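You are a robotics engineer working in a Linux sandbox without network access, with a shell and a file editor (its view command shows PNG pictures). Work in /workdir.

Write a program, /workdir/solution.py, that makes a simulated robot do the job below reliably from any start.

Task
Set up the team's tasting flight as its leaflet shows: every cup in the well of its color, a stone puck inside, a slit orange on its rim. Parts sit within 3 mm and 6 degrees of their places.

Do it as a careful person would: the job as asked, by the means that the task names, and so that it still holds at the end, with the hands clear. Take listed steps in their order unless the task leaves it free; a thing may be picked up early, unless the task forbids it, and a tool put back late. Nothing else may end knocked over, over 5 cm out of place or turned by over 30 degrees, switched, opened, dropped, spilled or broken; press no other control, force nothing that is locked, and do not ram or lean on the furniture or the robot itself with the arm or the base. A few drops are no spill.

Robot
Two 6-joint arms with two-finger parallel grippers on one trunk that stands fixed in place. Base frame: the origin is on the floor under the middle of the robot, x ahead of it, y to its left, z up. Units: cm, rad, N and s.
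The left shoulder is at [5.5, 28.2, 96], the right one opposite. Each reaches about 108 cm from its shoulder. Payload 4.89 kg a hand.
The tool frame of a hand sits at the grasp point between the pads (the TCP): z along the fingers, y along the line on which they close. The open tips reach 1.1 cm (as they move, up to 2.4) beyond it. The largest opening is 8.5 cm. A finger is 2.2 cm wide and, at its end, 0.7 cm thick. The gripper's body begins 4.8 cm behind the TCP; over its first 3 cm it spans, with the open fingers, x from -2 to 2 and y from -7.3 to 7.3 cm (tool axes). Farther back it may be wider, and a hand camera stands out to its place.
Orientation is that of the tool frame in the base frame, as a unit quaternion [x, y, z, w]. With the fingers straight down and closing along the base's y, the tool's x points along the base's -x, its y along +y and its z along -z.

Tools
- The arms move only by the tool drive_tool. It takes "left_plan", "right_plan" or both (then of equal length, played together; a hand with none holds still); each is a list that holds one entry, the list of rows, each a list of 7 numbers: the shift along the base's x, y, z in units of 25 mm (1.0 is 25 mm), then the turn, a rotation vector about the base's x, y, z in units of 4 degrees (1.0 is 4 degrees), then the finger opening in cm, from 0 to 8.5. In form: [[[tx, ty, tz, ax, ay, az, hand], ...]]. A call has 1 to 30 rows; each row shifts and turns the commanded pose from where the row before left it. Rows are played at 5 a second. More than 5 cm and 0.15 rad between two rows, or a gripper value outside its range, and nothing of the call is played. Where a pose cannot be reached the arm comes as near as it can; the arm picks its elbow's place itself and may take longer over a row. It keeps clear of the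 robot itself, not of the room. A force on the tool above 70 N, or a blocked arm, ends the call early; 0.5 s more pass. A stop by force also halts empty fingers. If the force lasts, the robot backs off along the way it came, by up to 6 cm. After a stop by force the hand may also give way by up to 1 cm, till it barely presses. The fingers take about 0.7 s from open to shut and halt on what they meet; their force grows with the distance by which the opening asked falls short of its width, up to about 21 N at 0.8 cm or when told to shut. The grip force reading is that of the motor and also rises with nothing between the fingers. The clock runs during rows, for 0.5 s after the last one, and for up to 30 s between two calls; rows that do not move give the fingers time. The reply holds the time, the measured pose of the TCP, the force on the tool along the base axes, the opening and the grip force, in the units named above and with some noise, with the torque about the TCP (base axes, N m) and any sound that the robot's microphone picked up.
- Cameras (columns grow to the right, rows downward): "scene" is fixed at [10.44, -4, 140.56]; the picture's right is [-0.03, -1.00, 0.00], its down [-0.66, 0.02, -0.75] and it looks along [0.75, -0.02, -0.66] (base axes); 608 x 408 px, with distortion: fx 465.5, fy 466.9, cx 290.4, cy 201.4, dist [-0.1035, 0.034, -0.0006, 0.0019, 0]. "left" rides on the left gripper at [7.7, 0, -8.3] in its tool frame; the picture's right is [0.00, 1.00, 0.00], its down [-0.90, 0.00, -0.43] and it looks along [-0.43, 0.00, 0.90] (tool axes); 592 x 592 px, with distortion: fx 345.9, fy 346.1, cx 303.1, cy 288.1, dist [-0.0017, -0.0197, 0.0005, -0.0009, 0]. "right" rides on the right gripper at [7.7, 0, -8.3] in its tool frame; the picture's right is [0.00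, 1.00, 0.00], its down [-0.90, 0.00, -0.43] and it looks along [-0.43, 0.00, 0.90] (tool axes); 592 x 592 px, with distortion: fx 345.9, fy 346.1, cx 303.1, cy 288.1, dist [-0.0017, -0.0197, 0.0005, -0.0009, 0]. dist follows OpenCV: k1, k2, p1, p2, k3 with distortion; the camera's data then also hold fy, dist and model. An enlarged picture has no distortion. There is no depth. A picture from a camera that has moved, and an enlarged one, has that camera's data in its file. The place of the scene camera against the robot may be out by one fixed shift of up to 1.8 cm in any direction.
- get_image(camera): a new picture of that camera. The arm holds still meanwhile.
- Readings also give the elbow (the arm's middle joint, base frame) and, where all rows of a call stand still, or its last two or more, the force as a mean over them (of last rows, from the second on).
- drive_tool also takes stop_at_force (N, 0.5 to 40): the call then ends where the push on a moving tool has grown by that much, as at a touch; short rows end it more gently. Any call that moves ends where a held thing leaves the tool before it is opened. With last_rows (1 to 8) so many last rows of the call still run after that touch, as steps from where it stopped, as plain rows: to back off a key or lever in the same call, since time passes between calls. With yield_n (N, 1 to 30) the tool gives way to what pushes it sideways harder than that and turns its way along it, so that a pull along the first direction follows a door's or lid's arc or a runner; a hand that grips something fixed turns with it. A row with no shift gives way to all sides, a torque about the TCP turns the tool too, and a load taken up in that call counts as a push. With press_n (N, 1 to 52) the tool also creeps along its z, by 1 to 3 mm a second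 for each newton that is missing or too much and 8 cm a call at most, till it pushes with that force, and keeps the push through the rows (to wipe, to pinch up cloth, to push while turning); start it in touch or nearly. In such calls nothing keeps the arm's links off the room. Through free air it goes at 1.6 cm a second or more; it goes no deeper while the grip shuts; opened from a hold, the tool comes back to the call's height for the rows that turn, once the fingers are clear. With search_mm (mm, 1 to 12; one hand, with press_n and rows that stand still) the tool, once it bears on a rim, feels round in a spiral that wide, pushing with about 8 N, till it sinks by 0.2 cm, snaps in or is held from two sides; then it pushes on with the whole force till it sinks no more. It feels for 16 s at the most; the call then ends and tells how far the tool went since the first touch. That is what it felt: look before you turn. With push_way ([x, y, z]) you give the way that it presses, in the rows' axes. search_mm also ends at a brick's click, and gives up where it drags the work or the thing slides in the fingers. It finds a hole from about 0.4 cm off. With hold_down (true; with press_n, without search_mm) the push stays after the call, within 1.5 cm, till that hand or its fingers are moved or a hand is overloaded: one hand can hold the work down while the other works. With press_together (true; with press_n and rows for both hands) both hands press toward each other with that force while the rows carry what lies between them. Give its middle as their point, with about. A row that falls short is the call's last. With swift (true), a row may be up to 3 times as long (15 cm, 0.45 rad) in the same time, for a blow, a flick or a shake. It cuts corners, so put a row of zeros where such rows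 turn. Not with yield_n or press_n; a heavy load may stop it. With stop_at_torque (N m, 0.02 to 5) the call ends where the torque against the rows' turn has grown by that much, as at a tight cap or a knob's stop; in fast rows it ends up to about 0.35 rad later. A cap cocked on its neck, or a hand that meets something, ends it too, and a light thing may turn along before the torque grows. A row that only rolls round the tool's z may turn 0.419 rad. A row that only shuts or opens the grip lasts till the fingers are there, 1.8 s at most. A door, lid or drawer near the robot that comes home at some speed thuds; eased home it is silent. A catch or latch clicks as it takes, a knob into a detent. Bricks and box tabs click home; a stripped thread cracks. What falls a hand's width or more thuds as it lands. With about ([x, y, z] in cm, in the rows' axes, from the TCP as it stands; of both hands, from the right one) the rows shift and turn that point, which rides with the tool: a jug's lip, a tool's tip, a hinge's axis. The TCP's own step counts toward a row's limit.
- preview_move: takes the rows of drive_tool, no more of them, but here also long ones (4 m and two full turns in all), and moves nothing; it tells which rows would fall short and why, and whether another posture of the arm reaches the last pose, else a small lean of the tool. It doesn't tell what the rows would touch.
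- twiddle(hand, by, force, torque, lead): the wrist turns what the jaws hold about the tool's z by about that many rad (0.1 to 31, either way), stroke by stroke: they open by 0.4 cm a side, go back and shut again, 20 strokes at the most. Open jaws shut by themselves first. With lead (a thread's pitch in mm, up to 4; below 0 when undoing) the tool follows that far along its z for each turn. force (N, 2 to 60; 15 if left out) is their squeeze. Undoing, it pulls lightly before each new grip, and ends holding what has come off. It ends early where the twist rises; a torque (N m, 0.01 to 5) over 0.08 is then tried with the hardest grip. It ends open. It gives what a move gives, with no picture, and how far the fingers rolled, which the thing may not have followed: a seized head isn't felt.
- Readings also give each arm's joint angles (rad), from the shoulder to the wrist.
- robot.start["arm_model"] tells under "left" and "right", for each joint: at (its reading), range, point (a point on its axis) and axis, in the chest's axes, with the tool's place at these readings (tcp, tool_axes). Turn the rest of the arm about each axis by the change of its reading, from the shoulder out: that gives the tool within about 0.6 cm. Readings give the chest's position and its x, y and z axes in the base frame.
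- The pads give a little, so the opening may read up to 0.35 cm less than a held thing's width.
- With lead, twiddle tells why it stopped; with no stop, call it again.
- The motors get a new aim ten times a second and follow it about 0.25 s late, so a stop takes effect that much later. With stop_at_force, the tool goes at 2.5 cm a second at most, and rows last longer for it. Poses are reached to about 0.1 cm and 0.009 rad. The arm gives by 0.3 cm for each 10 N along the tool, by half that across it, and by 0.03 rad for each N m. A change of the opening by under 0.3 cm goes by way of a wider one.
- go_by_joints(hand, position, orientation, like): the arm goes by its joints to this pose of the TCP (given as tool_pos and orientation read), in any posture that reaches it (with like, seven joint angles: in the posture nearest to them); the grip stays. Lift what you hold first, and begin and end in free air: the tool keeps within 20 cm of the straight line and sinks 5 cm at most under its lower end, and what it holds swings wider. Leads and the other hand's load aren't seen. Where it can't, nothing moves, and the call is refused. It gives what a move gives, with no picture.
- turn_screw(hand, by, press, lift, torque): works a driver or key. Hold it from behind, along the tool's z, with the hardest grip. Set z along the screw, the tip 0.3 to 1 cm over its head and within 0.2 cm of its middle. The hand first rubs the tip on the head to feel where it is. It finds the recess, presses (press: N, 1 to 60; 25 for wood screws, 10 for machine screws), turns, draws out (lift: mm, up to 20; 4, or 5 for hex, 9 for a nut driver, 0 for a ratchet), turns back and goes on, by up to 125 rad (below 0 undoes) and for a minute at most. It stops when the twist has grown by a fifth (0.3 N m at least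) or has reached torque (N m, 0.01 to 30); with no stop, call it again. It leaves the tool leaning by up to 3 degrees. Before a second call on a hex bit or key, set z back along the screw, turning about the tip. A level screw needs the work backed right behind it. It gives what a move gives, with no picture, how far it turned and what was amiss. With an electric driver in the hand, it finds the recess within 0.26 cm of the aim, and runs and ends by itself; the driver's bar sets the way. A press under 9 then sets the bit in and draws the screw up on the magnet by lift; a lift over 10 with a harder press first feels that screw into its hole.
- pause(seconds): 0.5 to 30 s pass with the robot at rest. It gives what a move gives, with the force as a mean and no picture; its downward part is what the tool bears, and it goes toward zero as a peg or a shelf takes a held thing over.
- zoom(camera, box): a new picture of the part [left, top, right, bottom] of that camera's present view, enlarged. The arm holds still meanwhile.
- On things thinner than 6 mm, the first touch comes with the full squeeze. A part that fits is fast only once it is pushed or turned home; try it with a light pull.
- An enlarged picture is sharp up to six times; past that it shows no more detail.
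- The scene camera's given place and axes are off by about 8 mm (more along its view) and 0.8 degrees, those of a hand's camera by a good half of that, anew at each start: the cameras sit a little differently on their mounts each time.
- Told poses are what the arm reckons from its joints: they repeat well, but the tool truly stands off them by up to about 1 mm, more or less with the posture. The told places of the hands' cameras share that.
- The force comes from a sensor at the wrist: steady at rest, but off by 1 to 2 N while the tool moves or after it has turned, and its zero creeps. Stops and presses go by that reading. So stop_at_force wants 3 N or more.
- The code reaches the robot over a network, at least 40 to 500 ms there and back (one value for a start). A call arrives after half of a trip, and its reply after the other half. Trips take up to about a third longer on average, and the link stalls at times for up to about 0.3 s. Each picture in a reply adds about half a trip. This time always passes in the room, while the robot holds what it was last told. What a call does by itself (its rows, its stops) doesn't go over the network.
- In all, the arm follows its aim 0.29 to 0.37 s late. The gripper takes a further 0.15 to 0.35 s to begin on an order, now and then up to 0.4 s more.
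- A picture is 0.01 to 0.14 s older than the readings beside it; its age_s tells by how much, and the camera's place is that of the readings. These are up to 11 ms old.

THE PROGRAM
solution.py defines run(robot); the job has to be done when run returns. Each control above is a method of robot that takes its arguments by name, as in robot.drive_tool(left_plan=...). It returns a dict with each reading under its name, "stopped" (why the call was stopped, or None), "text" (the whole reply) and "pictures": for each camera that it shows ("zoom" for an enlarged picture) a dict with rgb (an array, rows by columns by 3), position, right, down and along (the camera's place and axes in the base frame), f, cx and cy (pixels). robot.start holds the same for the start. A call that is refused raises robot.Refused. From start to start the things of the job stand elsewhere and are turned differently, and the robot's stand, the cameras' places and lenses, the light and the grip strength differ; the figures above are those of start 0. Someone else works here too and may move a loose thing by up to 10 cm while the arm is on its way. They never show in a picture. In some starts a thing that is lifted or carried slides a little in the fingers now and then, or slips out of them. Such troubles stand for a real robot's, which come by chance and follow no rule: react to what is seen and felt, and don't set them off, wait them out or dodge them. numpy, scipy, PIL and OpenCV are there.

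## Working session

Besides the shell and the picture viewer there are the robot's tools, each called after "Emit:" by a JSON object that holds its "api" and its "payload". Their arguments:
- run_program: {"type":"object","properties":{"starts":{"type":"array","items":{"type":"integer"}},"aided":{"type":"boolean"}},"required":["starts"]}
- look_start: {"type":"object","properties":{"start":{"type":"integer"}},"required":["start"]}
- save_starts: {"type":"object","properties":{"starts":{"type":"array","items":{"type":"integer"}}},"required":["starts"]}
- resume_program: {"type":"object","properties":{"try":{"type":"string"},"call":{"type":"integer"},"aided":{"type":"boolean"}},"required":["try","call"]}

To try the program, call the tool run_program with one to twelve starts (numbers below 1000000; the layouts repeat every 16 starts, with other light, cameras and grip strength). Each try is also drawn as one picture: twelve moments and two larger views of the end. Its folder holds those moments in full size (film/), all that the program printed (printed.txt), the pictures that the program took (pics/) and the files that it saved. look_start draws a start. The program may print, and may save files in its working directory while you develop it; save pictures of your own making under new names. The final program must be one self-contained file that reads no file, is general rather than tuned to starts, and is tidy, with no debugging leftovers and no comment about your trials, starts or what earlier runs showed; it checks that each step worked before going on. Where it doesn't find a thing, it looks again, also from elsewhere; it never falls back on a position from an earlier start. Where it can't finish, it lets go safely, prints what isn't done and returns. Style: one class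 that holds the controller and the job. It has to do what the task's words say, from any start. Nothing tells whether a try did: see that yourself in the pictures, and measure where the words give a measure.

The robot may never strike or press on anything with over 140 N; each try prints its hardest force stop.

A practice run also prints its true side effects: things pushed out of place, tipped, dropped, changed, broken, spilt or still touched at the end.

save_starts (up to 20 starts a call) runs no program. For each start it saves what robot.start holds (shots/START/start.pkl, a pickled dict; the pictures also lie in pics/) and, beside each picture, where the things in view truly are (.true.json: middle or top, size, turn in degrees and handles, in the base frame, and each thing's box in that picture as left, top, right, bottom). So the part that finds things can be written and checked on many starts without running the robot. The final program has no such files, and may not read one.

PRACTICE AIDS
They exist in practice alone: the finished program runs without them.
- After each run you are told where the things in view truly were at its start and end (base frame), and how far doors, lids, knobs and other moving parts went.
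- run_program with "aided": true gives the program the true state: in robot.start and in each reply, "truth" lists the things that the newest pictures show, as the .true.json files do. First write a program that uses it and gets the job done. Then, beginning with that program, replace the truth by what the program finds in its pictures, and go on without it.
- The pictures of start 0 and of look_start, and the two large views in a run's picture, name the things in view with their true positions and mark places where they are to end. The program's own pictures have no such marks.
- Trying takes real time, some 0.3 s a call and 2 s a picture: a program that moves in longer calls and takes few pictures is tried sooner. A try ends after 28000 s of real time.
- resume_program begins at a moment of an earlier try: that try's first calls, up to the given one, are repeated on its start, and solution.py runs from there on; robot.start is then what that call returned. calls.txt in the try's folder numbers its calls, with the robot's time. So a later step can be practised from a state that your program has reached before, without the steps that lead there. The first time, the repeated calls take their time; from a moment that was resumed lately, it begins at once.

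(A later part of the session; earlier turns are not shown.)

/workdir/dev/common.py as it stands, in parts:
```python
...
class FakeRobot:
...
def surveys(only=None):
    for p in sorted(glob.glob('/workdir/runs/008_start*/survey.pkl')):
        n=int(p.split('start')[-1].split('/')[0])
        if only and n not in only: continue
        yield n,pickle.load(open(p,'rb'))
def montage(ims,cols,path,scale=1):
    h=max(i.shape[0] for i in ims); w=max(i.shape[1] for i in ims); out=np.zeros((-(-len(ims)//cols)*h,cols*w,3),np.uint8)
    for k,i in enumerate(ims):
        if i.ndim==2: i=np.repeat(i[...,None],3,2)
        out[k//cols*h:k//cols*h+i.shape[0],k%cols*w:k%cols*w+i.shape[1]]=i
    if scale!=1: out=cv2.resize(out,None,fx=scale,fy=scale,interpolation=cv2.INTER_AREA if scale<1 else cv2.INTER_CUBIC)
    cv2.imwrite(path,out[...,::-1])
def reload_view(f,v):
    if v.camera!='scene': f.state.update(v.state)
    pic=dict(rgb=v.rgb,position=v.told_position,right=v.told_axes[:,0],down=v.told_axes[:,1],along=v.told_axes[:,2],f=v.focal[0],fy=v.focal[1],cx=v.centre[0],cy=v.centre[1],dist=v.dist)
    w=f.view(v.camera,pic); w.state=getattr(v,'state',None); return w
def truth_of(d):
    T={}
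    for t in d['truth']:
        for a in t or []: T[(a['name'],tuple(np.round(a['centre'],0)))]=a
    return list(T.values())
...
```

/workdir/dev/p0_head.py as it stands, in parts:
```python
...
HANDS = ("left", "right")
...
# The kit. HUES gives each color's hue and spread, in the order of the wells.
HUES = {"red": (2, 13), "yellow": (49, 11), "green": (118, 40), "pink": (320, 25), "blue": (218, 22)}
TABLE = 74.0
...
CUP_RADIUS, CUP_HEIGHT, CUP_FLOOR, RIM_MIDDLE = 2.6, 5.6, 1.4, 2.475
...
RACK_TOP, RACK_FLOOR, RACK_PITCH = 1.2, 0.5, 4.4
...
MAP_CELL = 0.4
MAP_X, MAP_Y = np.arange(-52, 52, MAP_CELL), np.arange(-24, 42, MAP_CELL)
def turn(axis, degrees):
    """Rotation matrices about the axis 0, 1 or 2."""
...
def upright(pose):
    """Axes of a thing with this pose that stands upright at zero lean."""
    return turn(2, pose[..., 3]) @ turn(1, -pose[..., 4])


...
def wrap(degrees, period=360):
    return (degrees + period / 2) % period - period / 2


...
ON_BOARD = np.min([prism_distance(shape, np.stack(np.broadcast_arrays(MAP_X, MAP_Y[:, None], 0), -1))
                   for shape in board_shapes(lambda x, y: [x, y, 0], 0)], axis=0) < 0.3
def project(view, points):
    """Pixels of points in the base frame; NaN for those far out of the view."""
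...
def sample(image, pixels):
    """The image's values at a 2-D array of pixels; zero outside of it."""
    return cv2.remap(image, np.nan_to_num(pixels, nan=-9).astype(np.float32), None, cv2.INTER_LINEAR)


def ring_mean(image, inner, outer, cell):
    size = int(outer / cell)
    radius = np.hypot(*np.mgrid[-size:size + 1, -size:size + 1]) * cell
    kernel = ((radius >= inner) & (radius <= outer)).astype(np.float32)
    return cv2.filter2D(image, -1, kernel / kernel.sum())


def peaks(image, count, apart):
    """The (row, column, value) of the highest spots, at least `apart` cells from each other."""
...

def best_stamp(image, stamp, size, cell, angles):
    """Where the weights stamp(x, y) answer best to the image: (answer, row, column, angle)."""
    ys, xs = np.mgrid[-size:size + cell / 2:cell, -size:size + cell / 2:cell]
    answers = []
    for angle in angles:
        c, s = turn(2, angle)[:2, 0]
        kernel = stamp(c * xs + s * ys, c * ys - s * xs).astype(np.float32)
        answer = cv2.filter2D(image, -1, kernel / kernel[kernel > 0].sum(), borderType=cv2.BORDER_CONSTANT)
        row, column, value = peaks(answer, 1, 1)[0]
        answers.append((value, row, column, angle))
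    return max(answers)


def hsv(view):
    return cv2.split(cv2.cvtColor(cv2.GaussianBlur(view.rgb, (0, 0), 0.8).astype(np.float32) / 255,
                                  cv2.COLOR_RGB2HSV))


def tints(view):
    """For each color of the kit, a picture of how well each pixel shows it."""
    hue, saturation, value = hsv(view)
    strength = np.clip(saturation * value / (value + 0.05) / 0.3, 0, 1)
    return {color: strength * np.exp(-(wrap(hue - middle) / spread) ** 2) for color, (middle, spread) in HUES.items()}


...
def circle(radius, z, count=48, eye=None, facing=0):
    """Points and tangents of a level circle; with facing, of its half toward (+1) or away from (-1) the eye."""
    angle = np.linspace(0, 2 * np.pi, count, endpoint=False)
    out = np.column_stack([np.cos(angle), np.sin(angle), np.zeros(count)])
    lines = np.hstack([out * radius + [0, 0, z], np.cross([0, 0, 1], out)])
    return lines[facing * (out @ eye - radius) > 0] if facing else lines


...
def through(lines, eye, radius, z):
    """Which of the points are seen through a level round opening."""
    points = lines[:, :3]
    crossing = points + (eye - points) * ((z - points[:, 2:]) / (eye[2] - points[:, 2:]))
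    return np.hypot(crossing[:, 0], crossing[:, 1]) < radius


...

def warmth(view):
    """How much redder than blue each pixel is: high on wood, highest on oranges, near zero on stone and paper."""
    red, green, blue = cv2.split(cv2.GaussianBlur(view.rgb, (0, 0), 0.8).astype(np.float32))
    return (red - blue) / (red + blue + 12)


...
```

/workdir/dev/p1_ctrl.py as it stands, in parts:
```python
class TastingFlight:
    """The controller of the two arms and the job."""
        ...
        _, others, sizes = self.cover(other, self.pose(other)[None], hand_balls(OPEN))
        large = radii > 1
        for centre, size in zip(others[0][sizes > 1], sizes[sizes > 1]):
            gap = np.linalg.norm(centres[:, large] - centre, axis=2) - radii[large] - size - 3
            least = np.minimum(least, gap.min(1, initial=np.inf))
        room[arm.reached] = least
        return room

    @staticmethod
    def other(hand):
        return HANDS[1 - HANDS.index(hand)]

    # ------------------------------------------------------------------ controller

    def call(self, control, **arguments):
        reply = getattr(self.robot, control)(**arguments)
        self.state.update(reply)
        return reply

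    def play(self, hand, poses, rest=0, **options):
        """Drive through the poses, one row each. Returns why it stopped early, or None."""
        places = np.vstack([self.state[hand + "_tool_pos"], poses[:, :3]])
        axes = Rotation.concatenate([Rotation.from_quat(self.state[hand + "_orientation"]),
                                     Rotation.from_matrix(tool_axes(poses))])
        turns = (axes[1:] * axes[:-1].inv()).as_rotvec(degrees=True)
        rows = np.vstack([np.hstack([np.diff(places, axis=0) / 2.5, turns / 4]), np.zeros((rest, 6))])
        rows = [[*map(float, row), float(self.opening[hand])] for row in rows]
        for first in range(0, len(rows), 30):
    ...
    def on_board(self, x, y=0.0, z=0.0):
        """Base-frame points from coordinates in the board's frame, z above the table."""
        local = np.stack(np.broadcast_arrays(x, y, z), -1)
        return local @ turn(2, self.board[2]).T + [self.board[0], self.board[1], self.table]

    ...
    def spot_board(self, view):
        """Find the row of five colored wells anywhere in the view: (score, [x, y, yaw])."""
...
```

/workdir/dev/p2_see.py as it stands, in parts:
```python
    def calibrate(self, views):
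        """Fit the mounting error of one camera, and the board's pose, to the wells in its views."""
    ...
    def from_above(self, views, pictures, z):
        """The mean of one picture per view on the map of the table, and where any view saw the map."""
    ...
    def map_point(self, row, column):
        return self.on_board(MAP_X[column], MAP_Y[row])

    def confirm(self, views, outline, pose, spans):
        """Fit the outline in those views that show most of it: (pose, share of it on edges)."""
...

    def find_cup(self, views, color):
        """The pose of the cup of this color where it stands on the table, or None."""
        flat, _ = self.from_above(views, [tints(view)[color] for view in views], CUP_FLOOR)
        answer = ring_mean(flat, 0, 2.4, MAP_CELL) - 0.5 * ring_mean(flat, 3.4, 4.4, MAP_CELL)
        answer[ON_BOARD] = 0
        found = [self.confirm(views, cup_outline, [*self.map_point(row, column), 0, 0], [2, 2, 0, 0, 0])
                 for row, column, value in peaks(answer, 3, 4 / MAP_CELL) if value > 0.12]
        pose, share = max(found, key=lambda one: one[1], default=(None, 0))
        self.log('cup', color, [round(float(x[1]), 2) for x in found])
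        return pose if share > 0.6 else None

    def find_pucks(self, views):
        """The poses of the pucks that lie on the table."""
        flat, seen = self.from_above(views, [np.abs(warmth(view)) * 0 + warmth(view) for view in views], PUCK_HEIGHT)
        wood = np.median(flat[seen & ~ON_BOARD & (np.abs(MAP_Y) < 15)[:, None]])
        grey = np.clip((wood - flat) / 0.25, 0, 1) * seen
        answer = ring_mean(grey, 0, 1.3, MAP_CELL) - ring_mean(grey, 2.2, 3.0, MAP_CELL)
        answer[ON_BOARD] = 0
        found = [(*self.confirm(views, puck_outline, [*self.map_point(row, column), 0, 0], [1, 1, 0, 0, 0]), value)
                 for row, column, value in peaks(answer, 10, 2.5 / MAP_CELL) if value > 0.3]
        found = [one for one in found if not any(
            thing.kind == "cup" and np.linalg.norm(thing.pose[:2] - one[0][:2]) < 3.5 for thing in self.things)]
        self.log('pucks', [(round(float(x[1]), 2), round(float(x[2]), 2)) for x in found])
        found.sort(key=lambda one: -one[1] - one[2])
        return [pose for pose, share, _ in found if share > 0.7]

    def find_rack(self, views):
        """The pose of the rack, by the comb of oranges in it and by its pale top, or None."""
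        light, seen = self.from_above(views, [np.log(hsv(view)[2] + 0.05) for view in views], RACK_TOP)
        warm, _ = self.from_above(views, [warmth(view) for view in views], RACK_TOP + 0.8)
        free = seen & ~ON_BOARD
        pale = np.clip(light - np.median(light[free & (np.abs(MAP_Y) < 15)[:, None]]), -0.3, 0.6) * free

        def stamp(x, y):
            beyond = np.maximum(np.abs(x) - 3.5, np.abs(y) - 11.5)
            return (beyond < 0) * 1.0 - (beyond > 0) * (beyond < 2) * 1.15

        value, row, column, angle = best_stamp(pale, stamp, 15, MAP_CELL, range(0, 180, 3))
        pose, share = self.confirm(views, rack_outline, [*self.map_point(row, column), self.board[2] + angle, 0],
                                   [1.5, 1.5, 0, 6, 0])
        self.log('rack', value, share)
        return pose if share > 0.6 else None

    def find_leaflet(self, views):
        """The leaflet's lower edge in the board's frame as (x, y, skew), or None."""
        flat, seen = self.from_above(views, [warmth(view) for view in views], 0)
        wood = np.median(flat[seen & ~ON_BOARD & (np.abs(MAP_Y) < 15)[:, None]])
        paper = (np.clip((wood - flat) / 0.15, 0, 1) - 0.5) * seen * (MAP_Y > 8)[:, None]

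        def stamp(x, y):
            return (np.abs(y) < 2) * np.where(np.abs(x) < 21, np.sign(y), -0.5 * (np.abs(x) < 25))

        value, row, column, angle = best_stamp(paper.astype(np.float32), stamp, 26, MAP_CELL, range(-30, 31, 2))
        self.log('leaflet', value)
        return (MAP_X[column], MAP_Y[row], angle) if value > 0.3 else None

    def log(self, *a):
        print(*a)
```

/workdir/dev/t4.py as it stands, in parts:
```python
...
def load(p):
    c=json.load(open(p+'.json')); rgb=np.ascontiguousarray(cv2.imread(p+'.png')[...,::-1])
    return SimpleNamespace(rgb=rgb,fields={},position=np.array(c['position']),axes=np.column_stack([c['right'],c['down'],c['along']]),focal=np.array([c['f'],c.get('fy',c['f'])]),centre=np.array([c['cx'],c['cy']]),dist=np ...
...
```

```bash
cd /workdir && cat dev/common.py dev/t5.py dev/x_collect.py dev/mont.py
```

```text
import sys,pickle,glob,numpy as np,cv2,os
sys.path.insert(0,'/workdir/dev')
src=''.join(open(f).read() for f in sorted(glob.glob('/workdir/dev/p[0-9]_*.py')))
exec(compile(src,'flight','exec'))
np.set_printoptions(precision=2,suppress=True,linewidth=200)
class FakeRobot:
    class Refused(Exception): pass
    def __init__(s,start): s.start=start
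def surveys(only=None):
    for p in sorted(glob.glob('/workdir/runs/008_start*/survey.pkl')):
        n=int(p.split('start')[-1].split('/')[0])
        if only and n not in only: continue
        yield n,pickle.load(open(p,'rb'))
def montage(ims,cols,path,scale=1):
    h=max(i.shape[0] for i in ims); w=max(i.shape[1] for i in ims); out=np.zeros((-(-len(ims)//cols)*h,cols*w,3),np.uint8)
    for k,i in enumerate(ims):
        if i.ndim==2: i=np.repeat(i[...,None],3,2)
        out[k//cols*h:k//cols*h+i.shape[0],k%cols*w:k%cols*w+i.shape[1]]=i
    if scale!=1: out=cv2.resize(out,None,fx=scale,fy=scale,interpolation=cv2.INTER_AREA if scale<1 else cv2.INTER_CUBIC)
    cv2.imwrite(path,out[...,::-1])
def reload_view(f,v):
    if v.camera!='scene': f.state.update(v.state)
    pic=dict(rgb=v.rgb,position=v.told_position,right=v.told_axes[:,0],down=v.told_axes[:,1],along=v.told_axes[:,2],f=v.focal[0],fy=v.focal[1],cx=v.centre[0],cy=v.centre[1],dist=v.dist)
    w=f.view(v.camera,pic); w.state=getattr(v,'state',None); return w
def truth_of(d):
    T={}
    for t in d['truth']:
        for a in t or []: T[(a['name'],tuple(np.round(a['centre'],0)))]=a
    return list(T.values())
def draw(im,view,outline,pose,col=(0,255,255),k=1):
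    pose=np.array(pose,float); L=outline((view.position-pose[:3])@upright(pose))
    for u in project(view,pose[:3]+L[:,:3]@upright(pose).T):
        if np.isfinite(u).all(): cv2.circle(im,tuple(np.round((u+.5)*k-.5).astype(int)),0 if k<3 else 1,col,-1)
from common import *
import time
ims=[]
for n,d in surveys():
    f=TastingFlight(FakeRobot(d['start'])); T=truth_of(d); t0=time.time(); print('==',n); L=[]
    f.log=lambda *a:L.append(' '.join(map(str,a)))
    V=[reload_view(f,v) for v in d['views']]
    for h in HANDS+('scene',): f.calibrate([v for v in V if v.camera==h])
    def err(p,name): return None if p is None else round(float(min(np.linalg.norm(np.array(t['centre'][:2])-p[:2]) for t in T if name in t['name'])),2)
    E=[]
    for c in HUES:
        p=f.find_cup(V,c); E.append(err(p,c))
        if p is not None: f.things.append(SimpleNamespace(kind='cup',pose=p))
    E.append([err(p,'puck') for p in f.find_pucks(V)])
    r=f.find_rack(V); E.append((err(r,'wheel'),None if r is None else round(float(wrap(r[3]-[t['yaw'] for t in T if 'wheel' in t['name']][0],180)),1)))
    lf=f.find_leaflet(V)
    print('; '.join(L)); print(E,np.round(lf,1),round(time.time()-t0,1))
    if n in(4,15):
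        im=np.dstack([f.from_above(V[1:],[v.rgb[...,k].astype(np.float32) for v in V[1:]],BOARD_TOP if n==4 else 0)[0] for k in range(3)]).astype(np.uint8)
        im=cv2.resize(im,None,fx=3,fy=3,interpolation=cv2.INTER_CUBIC)
        c,_=cv2.findContours(cv2.resize(ON_BOARD.astype(np.uint8),None,fx=3,fy=3),cv2.RETR_LIST,cv2.CHAIN_APPROX_NONE); cv2.drawContours(im,c,-1,(255,0,0))
        P=[(int((lf[0]+s*21*np.cos(np.radians(lf[2]))+52)/.4*3),int((lf[1]+s*21*np.sin(np.radians(lf[2]))+24)/.4*3)) for s in(-1,1)]; cv2.line(im,*P,(0,255,255))
        ims.append(im[::-1])
montage(ims,2,'pics/a.png')

def run(robot):
    import time
    np.set_printoptions(precision=2,suppress=True,linewidth=200)
    f=TastingFlight(robot)
    sc,f.board=f.spot_board(f.view('scene',robot.start['pictures']['scene']))
    print(sc,f.board)
    t0=time.time()
    for h in HANDS: f.park(h)
    out={'board':f.board,'views':[],'truth':[]}
    def keep(c):
        v=f.look(c); v.pose=None if c=='scene' else f.pose(c); v.state={k:x for k,x in f.state.items() if k not in('pictures','text','truth','arm_model')}; out['views'].append(v); out['truth'].append(f.state.get('truth'))
        if c!='scene':
            R=Rotation.from_quat(f.state[c+'_orientation']).as_matrix()
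            a=f.posture(c,v.pose[None])
            0 and print(c,v.pose,'cam',R.T@(v.told_position-v.pose[:3]),'model',a.heading,a.bend,a.roll,'q',np.degrees(f.state[c+'_joint angles']),f.state['time_s'],round(time.time()-t0))
    keep('scene')
    for h in HANDS:
        head=bearing(f.on_board(0)-f.links[h].base)
        plan=[(-15,4,42,f.board[2]+90,-10),(15,4,42,f.board[2]+90,-10)]
        plan+=[(0,0,26,head+r,l) for r,l in ((80,0),(0,15),(-80,0))]
        for x,y,d,yaw,lean in plan:
            p=f.viewpoint(h,f.on_board(x,y),d,yaw,lean)
            if p is None: print('no view',h,x,y,d,yaw,lean); continue
            try: f.travel(h,p)
            except Trouble as e: print(e,p,f.pose(h)); continue
            keep(h)
        f.park(h)
    out['start']=robot.start
    import pickle; pickle.dump(out,open('survey.pkl','wb'))
import sys
from PIL import Image
# mont.py out cols size files...
out,cols,size=sys.argv[1],int(sys.argv[2]),int(sys.argv[3]); fs=sys.argv[4:]
ims=[Image.open(f).convert('RGB') for f in fs]
hh=max(int(size*i.size[1]/i.size[0]) for i in ims)
im=Image.new('RGB',(cols*size,-(-len(fs)//cols)*hh))
for i,a in enumerate(ims): im.paste(a.resize((size,int(size*a.size[1]/a.size[0])),Image.LANCZOS),((i%cols)*size,(i//cols)*hh))
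im.save(out)
```

View /workdir/start0/pics/000_scene.png

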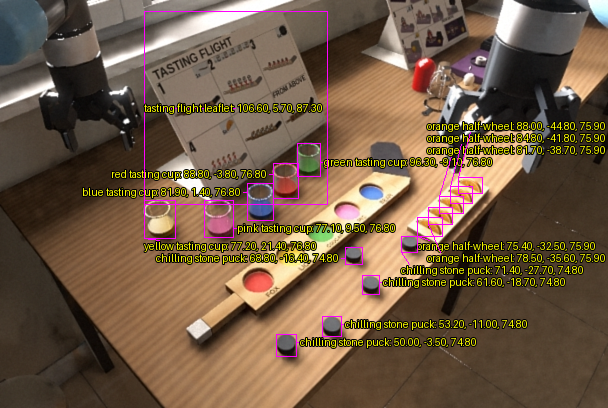

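```bash
cd /workdir && ls runs/008_start4 runs/008_start4/pics runs/006_start0/pics && python3 dev/mont.py pics/a.png 4 400 runs/008_start21/pics/*left.png runs/008_start21/pics/*right.png
```

```text
runs/006_start0/pics:
000_left.json
000_left.png
000_right.json
000_right.png
000_scene.json
000_scene.png
004_right.json
004_right.png
005_zoom.json
005_zoom.png
006_zoom.json
006_zoom.png
007_zoom.json
007_zoom.png
008_zoom.json
008_zoom.png
012_right.json
012_right.png
013_zoom.json
013_zoom.png
014_zoom.json
014_zoom.png
018_right.json
018_right.png
019_zoom.json
019_zoom.png
020_zoom.json
020_zoom.png

runs/008_start4:
calls.txt
film
film.png
pics
printed.txt
solution.py
survey.pkl

runs/008_start4/pics:
000_left.json
000_left.png
000_right.json
000_right.png
000_scene.json
000_scene.png
004_scene.json
004_scene.png
006_left.json
006_left.png
009_left.json
009_left.png
011_left.json
011_left.png
014_left.json
014_left.png
016_left.json
016_left.png
020_right.json
020_right.png
023_right.json
023_right.png
025_right.json
025_right.png
028_right.json
028_right.png
030_right.json
030_right.png
```

View /workdir/pics/a.png

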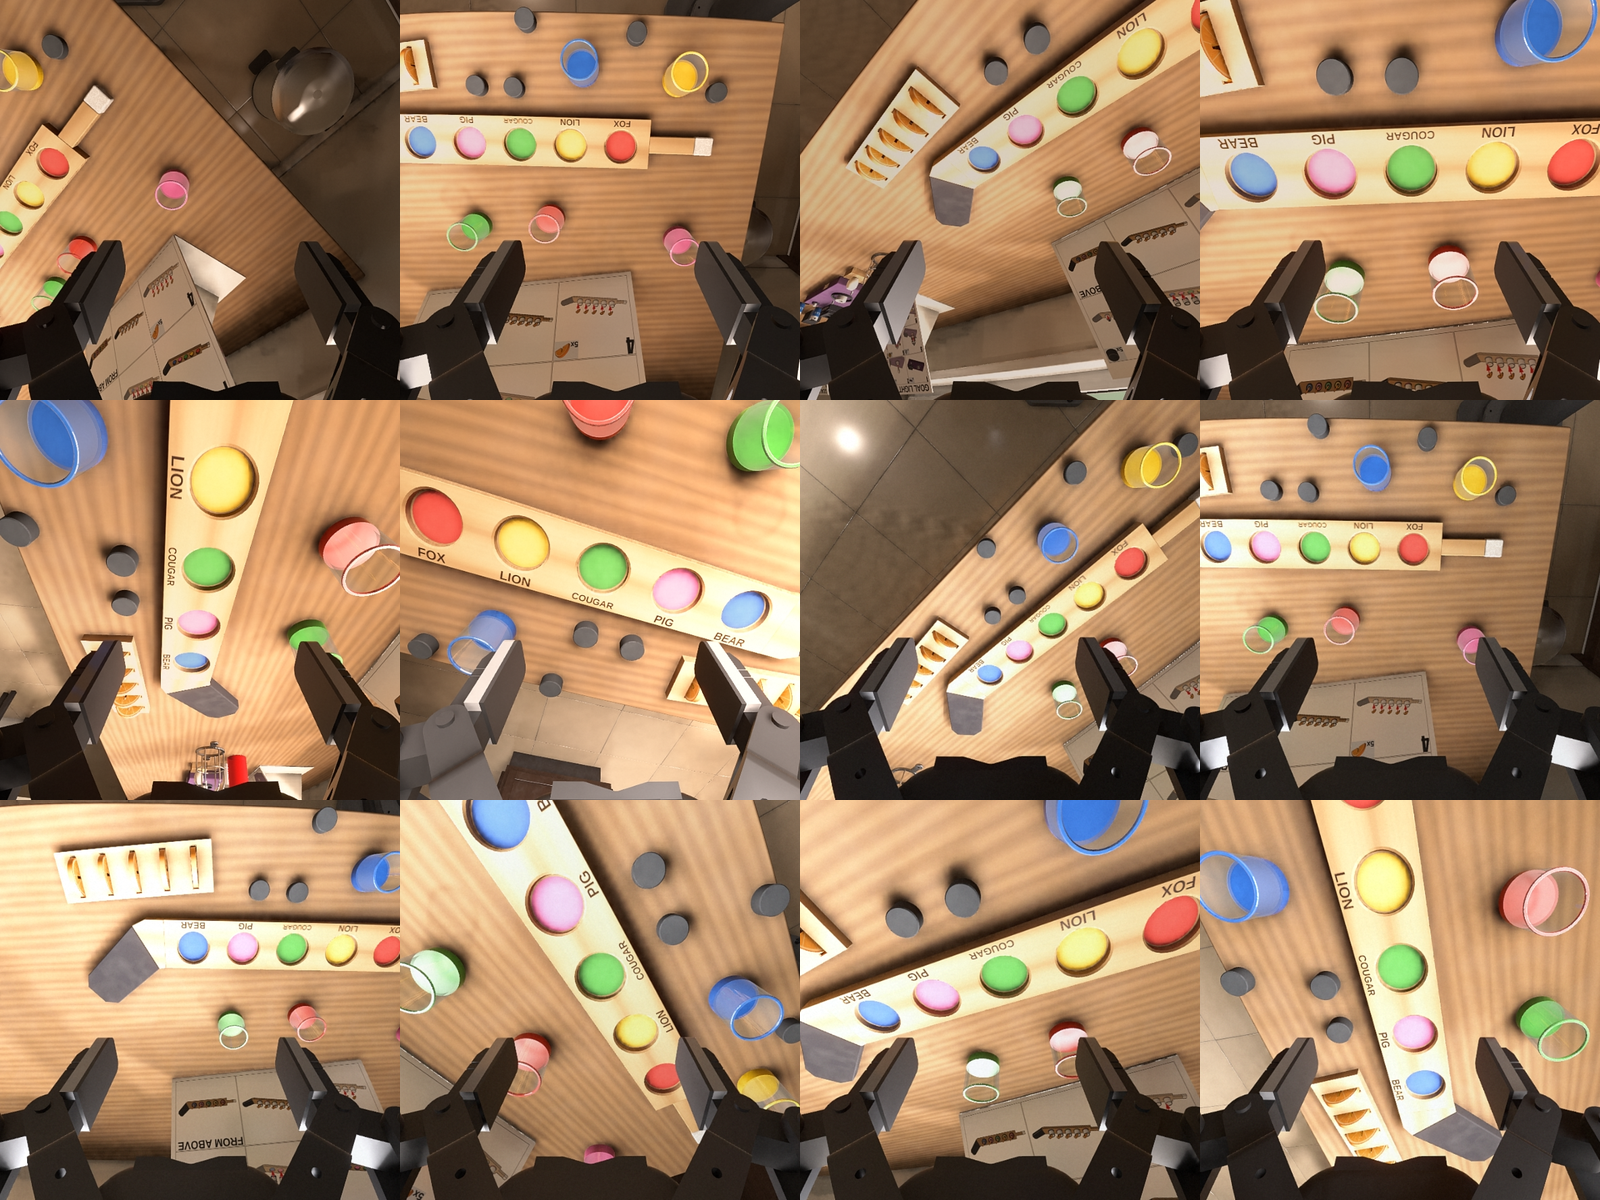

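```bash
cd /workdir && cat > dev/t6.py <<'E'
import json,glob,numpy as np
np.set_printoptions(precision=1,suppress=True,linewidth=220)
for n in range(16):
    T={}
    for f in glob.glob(f'/workdir/shots/{n}/pics/*.true.json')+glob.glob(f'/workdir/shots/{n+16}/pics/*.true.json'):
        d=json.load(open(f)); d=d if isinstance(d,list) else d.get('things',d)
        for t in d:
            c=t.get('centre',t.get('middle'))
            T[(t['name'],tuple(np.round(c,0)))]=t
    print(n,end=': ')
    for key in ('cup','puck','wheel'):
        print(key,[tuple(int(x) for x in k[1][:2]) for k in T if key in k[0]],end=' ')
    print([ (k[0],k[1][:2],T[k].get('yaw')) for k in T if not any(q in k[0] for q in ('cup','puck','wheel','leaflet'))][:3])
E
python3 dev/t6.py 2>&1 | sed 's/np.float64//g' | cut -c1-420
```

```text
0: cup [(89, -4), (77, 21), (96, -9), (77, 10), (82, 1), (77, 22)] puck [(50, -4), (53, -11), (71, -28), (62, -19), (69, -16)] wheel [(75, -32), (78, -36), (82, -39), (85, -42), (88, -45), (79, -36)] [('hockey stick serving board', ((78.0), (-10.0)), -45.0)]
1: cup [(96, 2), (78, 22), (103, -2), (86, 15), (91, 9)] puck [(66, -4), (57, 6), (64, -11), (50, 9), (73, -12)] wheel [(82, -24), (85, -27), (89, -30), (92, -32), (96, -35)] [('hockey stick serving board', ((85.0), (-3.0)), -45.0)]
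2: cup [(86, -8), (66, 16), (98, -19), (74, 7), (80, 0)] puck [(39, 0), (41, 8), (65, -24), (46, -12), (56, -12)] wheel [(69, -30), (72, -34), (74, -37), (77, -40), (80, -44)] [('garnish rest', ((74.0), (-37.0)), -51.0)]
3: cup [(79, -14), (78, 25), (103, -1), (85, 16), (93, 8)] puck [(71, -4), (63, 2), (56, 8), (73, -10), (73, -18)] wheel [(84, -22), (87, -24), (91, -28), (94, -30), (97, -34)] [('garnish rest', ((91.0), (-28.0)), -43.0)]
4: cup [(84, -4), (37, 0), (96, -16), (51, -15), (75, 8)] puck [(48, 17), (62, 20), (63, -19), (57, -20), (67, -24)] wheel [(70, -32), (74, -35), (77, -38), (81, -40), (84, -43)] [('garnish rest', ((77.0), (-38.0)), -38.0)]
5: cup [(81, 2), (48, 0), (92, -6), (66, 22), (59, -12)] puck [(46, 6), (49, -9), (60, -22), (73, -22), (68, -17)] wheel [(78, -31), (81, -34), (84, -36), (88, -39), (91, -42)] [('garnish rest', ((84.0), (-36.0)), -40.0), ('hockey stick serving board', ((78.0), (-10.0)), -45.0)]
6: cup [(85, -6), (40, 9), (93, -13), (80, 3), (67, -27)] puck [(54, -14), (47, -3), (71, 10), (72, -40), (52, -8)] wheel [(75, -33), (78, -36), (81, -40), (84, -43), (88, -46)] [('hockey stick serving board', ((74.0), (-13.0)), -45.0)]
7: cup [(90, -2), (51, -1), (97, -6), (76, 9), (84, 5)] puck [(53, 21), (50, 16), (65, -14), (46, 6), (70, -19)] wheel [(80, -32), (83, -35), (86, -38), (89, -41), (92, -44)] [('hockey stick serving board', ((78.0), (-10.0)), -45.0)]
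8: cup [(89, -6), (67, -18), (104, -18), (76, 8), (84, 2)] puck [(46, -6), (74, 28), (45, 7), (56, -12), (63, -23)] wheel [(78, -30), (81, -33), (84, -36), (87, -39), (90, -42)] [('garnish rest', ((84.0), (-36.0)), -46.0)]
9: cup [(87, -10), (69, 19), (97, -17), (71, 2), (81, -2)] puck [(73, 10), (66, -28), (41, -3), (52, -8), (56, -12)] wheel [(71, -32), (74, -35), (77, -38), (81, -41), (84, -44)] [('garnish rest', ((77.0), (-38.0)), -43.0), ('hockey stick serving board', ((74.0), (-13.0)), -45.0)]
10: cup [(94, -4), (66, 18), (93, -19), (94, 11), (71, 0)] puck [(95, 25), (66, 36), (64, -1), (67, 8), (64, 24)] wheel [(67, -8), (68, -12), (68, -17), (68, -21), (69, -25)] [('garnish rest', ((68.0), (-17.0)), -84.0)]
11: cup [(92, -8), (69, 13), (101, -20), (72, 6), (82, -1)] puck [(46, 13), (45, -4), (57, -21), (52, -7), (69, -26)] wheel [(73, -31), (76, -35), (78, -39), (80, -42), (83, -46)] [('garnish rest', ((78.0), (-39.0)), -58.0)]
12: cup [(93, 0), (72, 24), (97, -8), (77, 17), (84, 5)] puck [(45, 9), (55, -3), (62, -3), (54, 4), (74, -23)] wheel [(81, -26), (84, -28), (87, -31), (91, -34), (94, -37)] [('hockey stick serving board', ((81.0), (-6.0)), -45.0)]
13: cup [(65, -16), (69, 16), (93, -6), (76, 7), (85, 3)] puck [(51, -3), (71, -21), (58, -8), (45, 13), (55, -13)] wheel [(78, -31), (81, -34), (84, -37), (87, -40), (90, -44)] [('hockey stick serving board', ((78.0), (-10.0)), -45.0)]
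14: cup [(92, -3), (76, 20), (100, -12), (80, 11), (89, 6)] puck [(48, 3), (48, 16), (66, -14), (41, 9), (62, -3)] wheel [(80, -24), (83, -28), (86, -31), (89, -34), (92, -37)] [('hockey stick serving board', ((81.0), (-6.0)), -45.0)]
15: cup [(76, 61), (29, 32), (88, 61), (52, 60), (65, 62)] puck [(56, 32), (42, 36), (69, 30), (43, 30), (64, 34)] wheel [(80, 34), (84, 33), (89, 32), (93, 32), (97, 31)] []
```

```bash
cd /workdir && python3 - <<'E'
import re
s=open('dev/p2_see.py').read()
a=s.index('    def find_cup(self'); b=s.index('    def find_pucks(')
s=s[:a]+'''    def cup_color(self, views, pose):
        """The color that the views show on the base and the rim of a cup with this pose."""
        rings = np.vstack([circle(1.2, CUP_FLOOR), circle(2.0, CUP_FLOOR), circle(CUP_RADIUS, 0.7),
                           circle(RIM_MIDDLE, CUP_HEIGHT)])[:, :3]
        votes = dict.fromkeys(HUES, 0.0)
        for view in views:
            pixels = project(view, pose[:3] + rings @ upright(pose).T)[None]
            for color, tint in tints(view).items():
                votes[color] += (sample(tint, pixels) ** 2 * sample(view.clear, pixels)).sum()
        self.log('votes', sorted(int(v) for v in votes.values())[-2:])
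        return max(votes, key=votes.get)

    def find_cup(self, views, color):
        """The pose of the cup of this color where it stands on the table, or None."""
        flat, _ = self.from_above(views, [tints(view)[color] for view in views], CUP_FLOOR)
        answer = ring_mean(flat, 0, 2.4, MAP_CELL) - 0.5 * ring_mean(flat, 3.4, 4.4, MAP_CELL)
        answer[ON_BOARD] = 0
        for row, column, value in peaks(answer, 4, 4 / MAP_CELL):
            pose, share = self.confirm(views, cup_outline, [*self.map_point(row, column), 0, 0], [2, 2, 0, 0, 0])
            self.log('cup', color, round(float(value), 2), round(float(share), 2))
            if value > 0.08 and share > 0.6 and self.cup_color(views, pose) == color:
                return pose
        return None

'''+s[b:]
s=s.replace("np.abs(warmth(view)) * 0 + warmth(view)","warmth(view)")
a=s.index('    def find_rack(self'); b=s.index('    def find_leaflet(')
s=s[:a]+'''    def find_rack(self, views):
        """The pose of the rack, by the oranges that stand out on its pale top, or None."""
        flat, seen = self.from_above(views, [warmth(view) for view in views], RACK_TOP + 0.5)
        free = seen & ~ON_BOARD
        contrast = np.clip(flat - np.median(flat[free & (np.abs(MAP_Y) < 15)[:, None]]), -0.2, 0.2) * free

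        def stamp(x, y):
            beyond = np.maximum(np.abs(x) - 3.5, np.abs(y) - 11.5)
            from_slot = np.abs(wrap(y, RACK_PITCH))
            slots = (from_slot < 0.7) & (np.abs(x) < 2.4) & (np.abs(y) < 10)
            return 2.5 * slots - (beyond < 0) * (from_slot > 1.3) + 0.35 * (beyond > 0.4) * (beyond < 2)

        found = [(*self.confirm(views, rack_outline, [*self.map_point(row, column), self.board[2] + angle, 0],
                                [1.5, 1.5, 0, 6, 0]), value)
                 for value, row, column, angle in best_stamps(contrast, stamp, 15, MAP_CELL, range(0, 180, 3), 4)]
        self.log('rack', [(round(float(x[1]), 2), round(float(x[2]), 2)) for x in found])
        pose, share, _ = max(found, key=lambda one: one[1])
        return pose if share > 0.75 else None

'''+s[b:]
s=s.replace("value, row, column, angle = best_stamp(paper.astype(np.float32), stamp, 26, MAP_CELL, range(-30, 31, 2))","value, row, column, angle = best_stamps(paper, stamp, 26, MAP_CELL, range(-30, 31, 2), 1)[0]")
open('dev/p2_see.py','w').write(s)
s=open('dev/p0_head.py').read()
a=s.index('def best_stamp('); b=s.index('def hsv(')
s=s[:a]+'''def best_stamps(image, stamp, size, cell, angles, count):
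    """Where the turned weights stamp(x, y) answer best to the image: a list of (answer, row, column, angle)."""
    ys, xs = np.mgrid[-size:size + cell / 2:cell, -size:size + cell / 2:cell]
    answers = []
    for angle in angles:
        c, s = turn(2, angle)[:2, 0]
        kernel = stamp(c * xs + s * ys, c * ys - s * xs).astype(np.float32)
        answers.append(cv2.filter2D(image.astype(np.float32), -1, kernel / kernel[kernel > 0].sum(),
                                    borderType=cv2.BORDER_CONSTANT))
    answers = np.array(answers)
    return [(value, row, column, angles[answers[:, row, column].argmax()])
            for row, column, value in peaks(answers.max(0), count, 3 / cell)]


'''+s[b:]
s=s.replace('''    hue, saturation, value = hsv(view)
    strength = np.clip(saturation * value / (value + 0.05) / 0.3, 0, 1)
    return {color: strength * np.exp(-(wrap(hue - middle) / spread) ** 2) for color, (middle, spread) in HUES.items()}
''','''    if "tints" not in view.fields:
        hue, saturation, value = hsv(view)
        strength = np.clip(saturation * value / (value + 0.05) / 0.3, 0, 1)
        view.fields["tints"] = {color: strength * np.exp(-(wrap(hue - middle) / spread) ** 2)
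                                for color, (middle, spread) in HUES.items()}
    return view.fields["tints"]
''')
open('dev/p0_head.py','w').write(s)
E
sed -i 's/if n in(4,15):/if 0:/; s/^montage(ims,2.*//' dev/t5.py; python3 dev/t5.py
```

```text
== 10
cup red 0.79 0.93; votes [2, 977]; cup yellow 0.9 0.98; votes [1, 496]; cup green 0.74 0.91; votes [42, 448]; cup pink 0.37 0.92; votes [213, 260]; cup pink 0.04 0.93; cup pink 0.02 0.1; cup pink 0.02 0.2; cup blue 0.93 0.96; votes [2, 1696]; pucks [(0.91, 0.99), (0.95, 0.97), (0.89, 0.95), (0.91, 0.91), (0.84, 0.8), (0.19, 0.48), (0.38, 0.44), (0.16, 0.43)]; rack [(0.96, 0.11), (0.67, 0.09), (0.64, 0.09), (0.54, 0.07)]; leaflet 0.652928
[0.08, 0.08, 0.15, None, 0.05, [0.19, 0.16, 0.13, 0.1, 0.11], (0.05, -0.3)] [ 8.4 26.  -8. ] 5.0
== 11
cup red 0.65 0.86; votes [0, 521]; cup yellow 0.59 0.92; votes [0, 242]; cup green 0.69 0.93; votes [44, 208]; cup pink 0.32 0.94; votes [73, 188]; cup pink 0.03 0.36; cup pink 0.02 0.86; cup pink 0.02 0.64; cup blue 0.52 0.88; votes [3, 486]; pucks [(0.88, 0.97), (0.86, 0.94), (0.9, 0.94), (0.93, 0.92), (0.96, 0.92), (0.14, 0.6), (0.11, 0.51), (0.08, 0.5), (0.14, 0.5)]; rack [(0.93, 0.13), (0.69, 0.11), (0.62, 0.11), (0.46, 0.09)]; leaflet 0.9774606
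[0.12, 0.08, 0.16, None, 0.05, [0.04, 0.12, 0.03, 0.05, 0.11], (0.14, 0.3)] [-0.4 26.8  0. ] 4.7
== 15
cup red 0.55 0.84; votes [8, 814]; cup yellow 0.82 0.91; votes [1, 386]; cup green 0.43 0.85; votes [36, 384]; cup pink 0.73 0.93; votes [122, 760]; cup blue 0.88 0.95; votes [4, 1160]; pucks [(0.89, 0.95), (0.89, 0.93), (0.91, 0.91), (0.92, 0.91), (0.91, 0.83), (0.34, 0.42), (0.29, 0.42)]; rack [(0.93, 0.15), (0.64, 0.13), (0.69, 0.12), (0.57, 0.1)]; leaflet 0.6304763
[0.05, 0.21, 0.12, 0.1, 0.07, [0.15, 0.04, 0.11, 0.09, 0.14], (0.04, -0.3)] [-2.  24.4 -2. ] 4.6
== 18
cup red 0.82 0.89; votes [1, 872]; cup yellow 0.77 0.15; cup yellow 0.56 0.7; votes [0, 121]; cup green 0.74 0.87; votes [29, 437]; cup pink 0.35 0.9; votes [102, 112]; cup blue 0.61 0.92; votes [5, 379]; pucks [(0.91, 0.96), (0.89, 0.95), (0.99, 0.91), (0.92, 0.87), (0.94, 0.85), (0.15, 0.71), (0.16, 0.5), (0.19, 0.5), (0.08, 0.47)]; rack [(0.91, 0.14), (0.63, 0.12), (0.63, 0.12), (0.48, 0.09)]; leaflet 0.90367866
[0.07, 0.06, 0.08, 0.04, 0.15, [0.06, 0.09, 0.09, 0.05, 0.04], (0.06, -0.2)] [ 2.8 24.4 -4. ] 4.6
== 19
cup red 0.88 0.94; votes [3, 1648]; cup yellow 0.68 0.83; votes [0, 340]; cup green 0.66 0.89; votes [10, 465]; cup pink 0.44 0.89; votes [110, 195]; cup blue 0.73 0.84; votes [2, 646]; pucks [(0.97, 0.97), (0.88, 0.92), (0.86, 0.91), (0.96, 0.9), (0.8, 0.85), (0.23, 0.43)]; rack [(0.95, 0.12), (0.66, 0.11), (0.63, 0.1), (0.54, 0.1)]; leaflet 0.6261308
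[0.18, 0.17, 0.21, 0.04, 0.19, [0.07, 0.12, 0.02, 0.16, 0.16], (0.17, -0.4)] [ 7.2 25.6 10. ] 4.5
== 21
cup red 0.52 0.94; votes [0, 526]; cup yellow 0.72 0.93; votes [0, 328]; cup green 0.48 0.94; votes [74, 471]; cup pink 0.26 0.84; votes [22, 66]; cup pink 0.02 0.84; cup pink 0.02 0.54; cup pink 0.02 0.93; cup blue 0.86 0.92; votes [3, 1146]; pucks [(0.95, 0.97), (0.96, 0.93), (0.82, 0.89), (0.94, 0.87), (0.88, 0.8), (0.36, 0.66), (0.36, 0.62), (0.32, 0.6), (0.33, 0.58), (0.42, 0.55)]; rack [(0.95, 0.17), (0.66, 0.14), (0.63, 0.13), (0.55, 0.11)]; leaflet 0.6825814
[0.1, 0.04, 0.01, None, 0.07, [0.11, 0.07, 0.03, 0.14, 0.1], (0.16, 0.2)] [ 0.8 27.6  8. ] 4.5
== 24
cup red 0.83 0.85; votes [3, 1190]; cup yellow 0.49 0.93; votes [11, 649]; cup green 0.83 0.89; votes [41, 299]; cup pink 0.32 0.95; votes [156, 225]; cup pink 0.03 0.85; cup pink 0.02 0.71; cup pink 0.01 0.17; cup blue 0.58 0.93; votes [12, 676]; pucks [(0.87, 0.97), (0.89, 0.89), (0.9, 0.89), (0.8, 0.76), (0.91, 0.75), (0.34, 0.7), (0.33, 0.69), (0.29, 0.67), (0.28, 0.61)]; rack [(0.93, 0.14), (0.67, 0.12), (0.68, 0.11), (0.58, 0.1)]; leaflet 0.9182658
[0.04, 0.09, 0.16, None, 0.17, [0.04, 0.1, 0.09, 0.08, 0.17], (0.14, 0.2)] [-1.6 26.  -4. ] 4.7
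== 4
cup red 0.74 0.89; votes [5, 840]; cup yellow 0.53 0.91; votes [3, 201]; cup green 0.76 0.89; votes [16, 447]; cup pink 0.5 0.89; votes [55, 317]; cup blue 0.7 0.9; votes [3, 492]; pucks [(0.86, 0.97), (0.94, 0.92), (0.97, 0.91), (0.92, 0.85), (0.83, 0.77), (0.3, 0.67), (0.14, 0.53), (0.16, 0.51)]; rack [(0.94, 0.11), (0.62, 0.09), (0.67, 0.09), (0.54, 0.07)]; leaflet 0.85270596
[0.08, 0.09, 0.07, 0.05, 0.05, [0.08, 0.06, 0.15, 0.04, 0.12], (0.09, 0.0)] [ 2.8 24.8  0. ] 4.3
```

```bash
cd /workdir && cat > dev/t7.py <<'E'
from common import *
tiles=[]
for n,d in surveys():
    f=TastingFlight(FakeRobot(d['start'])); T=truth_of(d); f.log=lambda *a:0
    V=[reload_view(f,v) for v in d['views']]
    for h in HANDS+('scene',): f.calibrate([v for v in V if v.camera==h])
    out=[]
    for c in ('red','pink'):
        t=[t for t in T if c in t['name']][0]; p=np.array([*t['centre'][:2],74,0,0]); S={'side':[],'rim':[],'floor':[],'wall':[],'well':[]}; k=0
        for v in V:
            eye=v.position-p[:3]; fl=np.vstack([circle(r,CUP_FLOOR) for r in (0.7,1.4,2.0)]); th=through(fl,eye,2.2,CUP_HEIGHT)
            H=np.dstack(hsv(v))
            for name,L in (('side',circle(2.6,0.7,48,eye,1)),('rim',circle(RIM_MIDDLE,CUP_HEIGHT)),('floor',fl[th]),('wall',fl[~th]),('well',circle(1.2,0.8))):
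                if not len(L): continue
                P=p[:3]+L[:,:3] if name!='well' else f.on_board((list(HUES).index(c)-2)*8.4)+L[:,:3]
                px=project(v,P)[None]; ok=sample(v.clear,px)[0]>.99
                S[name].append(cv2.remap(H,np.nan_to_num(px).astype(np.float32),None,cv2.INTER_NEAREST)[0][ok])
            u=project(v,p[:3]+[0,0,2.8])
            if k<4 and np.isfinite(u).all() and sample(v.clear,u[None,None])[0,0]>.99:
                s=int(v.focal[0]/np.linalg.norm(eye)*9); tiles.append(cv2.resize(cv2.getRectSubPix(v.rgb,(s,s),tuple(map(float,u))),(90,90))); k+=1
        tiles+= [np.zeros((90,90,3),np.uint8)]*(4-k)
        out.append(c+' '+' '.join(f"{k}:{np.median(wrap(np.vstack(a)[:,0])):.0f}/{np.median(np.vstack(a)[:,1]):.2f}" for k,a in S.items() if a))
    print(n,' | '.join(out))
montage(tiles,16,'pics/a.png')
E
python3 dev/t7.py
```

```text
10 red side:12/0.82 rim:10/0.28 floor:3/0.32 wall:4/0.33 well:5/0.66 | pink side:-2/0.60 rim:-4/0.31 floor:-28/0.16 wall:-19/0.41 well:-43/0.23
11 red side:9/0.85 rim:11/0.44 floor:5/0.82 wall:9/0.65 well:5/0.72 | pink side:-2/0.61 rim:-9/0.33 floor:-17/0.57 wall:-13/0.46 well:-19/0.47
15 red side:10/0.72 rim:8/0.33 floor:4/0.47 wall:4/0.48 well:4/0.60 | pink side:-6/0.55 rim:-23/0.30 floor:-30/0.32 wall:-31/0.44 well:-60/0.20
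18 red side:9/0.87 rim:6/0.38 floor:4/0.78 wall:6/0.63 well:4/0.69 | pink side:-6/0.58 rim:-14/0.25 floor:-20/0.55 wall:-15/0.45 well:-30/0.39
19 red side:9/0.69 rim:6/0.56 floor:5/0.80 wall:4/0.59 well:4/0.71 | pink side:-9/0.58 rim:-18/0.29 floor:-23/0.55 wall:-19/0.43 well:-26/0.49
21 red side:12/0.83 rim:19/0.30 floor:7/0.50 wall:10/0.33 well:6/0.64 | pink side:1/0.58 rim:17/0.27 floor:-19/0.45 wall:-10/0.05 well:-38/0.15
24 red side:11/0.84 rim:8/0.44 floor:5/0.81 wall:7/0.65 well:7/0.56 | pink side:-5/0.58 rim:-9/0.29 floor:-21/0.55 wall:-14/0.43 well:-33/0.30
4 red side:10/0.84 rim:5/0.32 floor:4/0.75 wall:7/0.49 well:4/0.65 | pink side:-24/0.34 rim:-46/0.19 floor:-47/0.38 wall:-52/0.21 well:-23/0.44
```

View /workdir/pics/a.png

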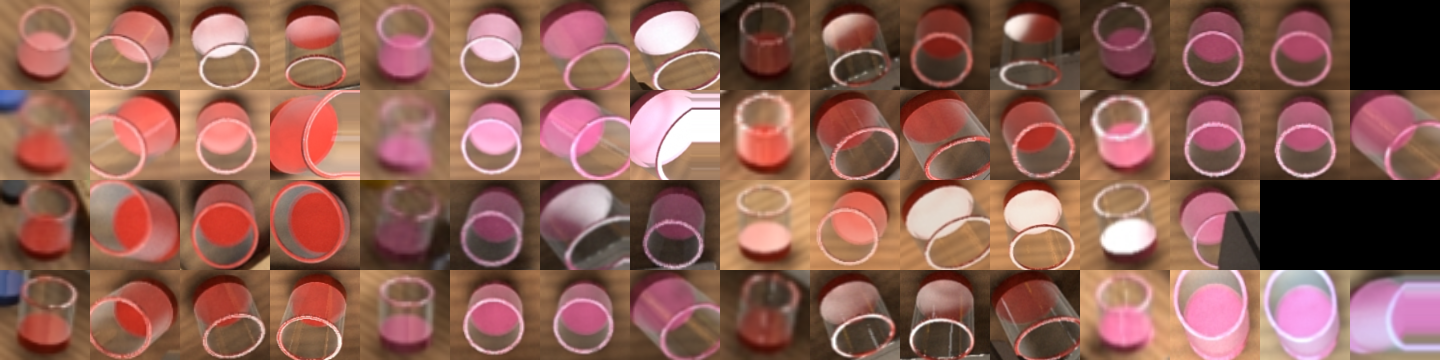

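```bash
cd /workdir && python3 - <<'E'
s=open('dev/p2_see.py').read()
a=s.index('    def cup_color(self'); b=s.index('    def find_cup(')
s=s[:a]+'''    @staticmethod
    def cup_color(views, pose):
        """The color that the views show on the floor of a cup with this pose."""
        floor = np.vstack([circle(radius, CUP_FLOOR) for radius in (0.7, 1.4, 2.0)])[:, :3]
        votes = dict.fromkeys(HUES, 0.0)
        for view in views:
            pixels = project(view, pose[:3] + floor @ upright(pose).T)[None]
            for color, tint in tints(view).items():
                votes[color] += (sample(tint, pixels) * sample(view.clear, pixels)).sum()
        return max(votes, key=votes.get)

'''+s[b:]
open('dev/p2_see.py','w').write(s)
s=open('dev/p0_head.py').read()
s=s.replace('"red": (2, 13)','"red": (4, 11)').replace('"pink": (320, 25)','"pink": (326, 20)')
open('dev/p0_head.py','w').write(s)
E
python3 dev/t5.py | grep -v '^cup' | cut -c1-150; cat > dev/t_board2.py <<'E'
from common import *
out=[]
for n in range(32):
    st=pickle.load(open(f'/workdir/shots/{n}/start.pkl','rb')); f=TastingFlight(FakeRobot(st))
    sc,b=f.spot_board(f.view('scene',st['pictures']['scene'])); out.append(f'{n}:{sc:.1f} {b}')
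print(' '.join(out))
E
python3 dev/t_board2.py
```

```text
== 10
[0.08, 0.09, 0.15, 0.07, 0.05, [0.19, 0.18, 0.13, 0.1, 0.11], (0.05, -0.3)] [ 8.4 26.  -8. ] 4.4
== 11
[0.12, 0.08, 0.16, 0.05, 0.05, [0.04, 0.12, 0.03, 0.05, 0.11], (0.14, 0.3)] [-0.4 26.8  0. ] 4.2
== 15
[0.05, 0.21, 0.12, 0.1, 0.07, [0.14, 0.05, 0.12, 0.08, 0.14], (0.05, -0.3)] [-2.  24.4 -2. ] 4.3
== 18
[0.07, 0.06, 0.08, 0.04, 0.15, [0.06, 0.09, 0.09, 0.05, 0.04], (0.06, -0.2)] [ 2.8 24.4 -4. ] 4.3
== 19
[0.18, 0.17, 0.21, 0.04, 0.19, [0.07, 0.12, 0.02, 0.16, 0.16], (0.17, -0.4)] [ 7.2 25.6 10. ] 4.3
== 21
[0.1, 0.04, 0.01, 0.18, 0.07, [0.11, 0.07, 0.03, 0.14, 0.1], (0.16, 0.2)] [ 0.8 27.6  8. ] 4.2
== 24
[0.04, 0.09, 0.16, 0.03, 0.17, [0.04, 0.1, 0.09, 0.08, 0.17], (0.14, 0.2)] [-1.6 26.  -4. ] 4.2
== 4
[0.08, 0.09, 0.07, 0.05, 0.05, [0.08, 0.06, 0.15, 0.04, 0.12], (0.09, 0.0)] [ 3.2 24.8  0. ] 4.1
0:4.4 [ 75.  -11.5 -46. ] 1:4.7 [ 80.5   0.  -46. ] 2:3.7 [ 72.5 -15.  -46. ] 3:4.8 [ 81.  -3. -46.] 4:4.3 [ 70.  -12.5 -46. ] 5:3.9 [ 77.  -10.5 -48. ] 6:4.8 [ 72.  -15.5 -44. ] 7:4.2 [ 73. -11. -44.] 8:4.6 [ 76.  -10.5 -44. ] 9:4.6 [ 71.5 -13.  -46. ] 10:4.6 [ 81.   0. -90.] 11:4.5 [ 70.  -14.5 -44. ] 12:4.5 [ 76.5  -8.  -44. ] 13:4.4 [ 73.  -12.5 -44. ] 14:4.7 [ 78.   -7.5 -46. ] 15:4.4 [63.5 47.5  0. ] 16:4.7 [ 73.5  -8.  -46. ] 17:4.3 [ 79.5  -4.5 -46. ] 18:3.9 [ 71.  -17.5 -46. ] 19:4.5 [ 80.5  -4.  -44. ] 20:4.7 [ 70.5 -15.  -46. ] 21:3.6 [ 74.5 -11.  -44. ] 22:4.6 [ 72.  -13.5 -44. ] 23:4.8 [ 74.  -11.5 -44. ] 24:4.1 [ 76. -11. -46.] 25:4.5 [ 71.5 -13.  -44. ] 26:4.6 [ 79.  -3. -90.] 27:4.0 [ 71.5 -13.5 -44. ] 28:4.2 [ 77.5  -5.5 -46. ] 29:4.6 [ 75.  -10.5 -46. ] 30:4.8 [ 77.   -6.5 -44. ] 31:3.6 [64.5 43.5  0. ]
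```

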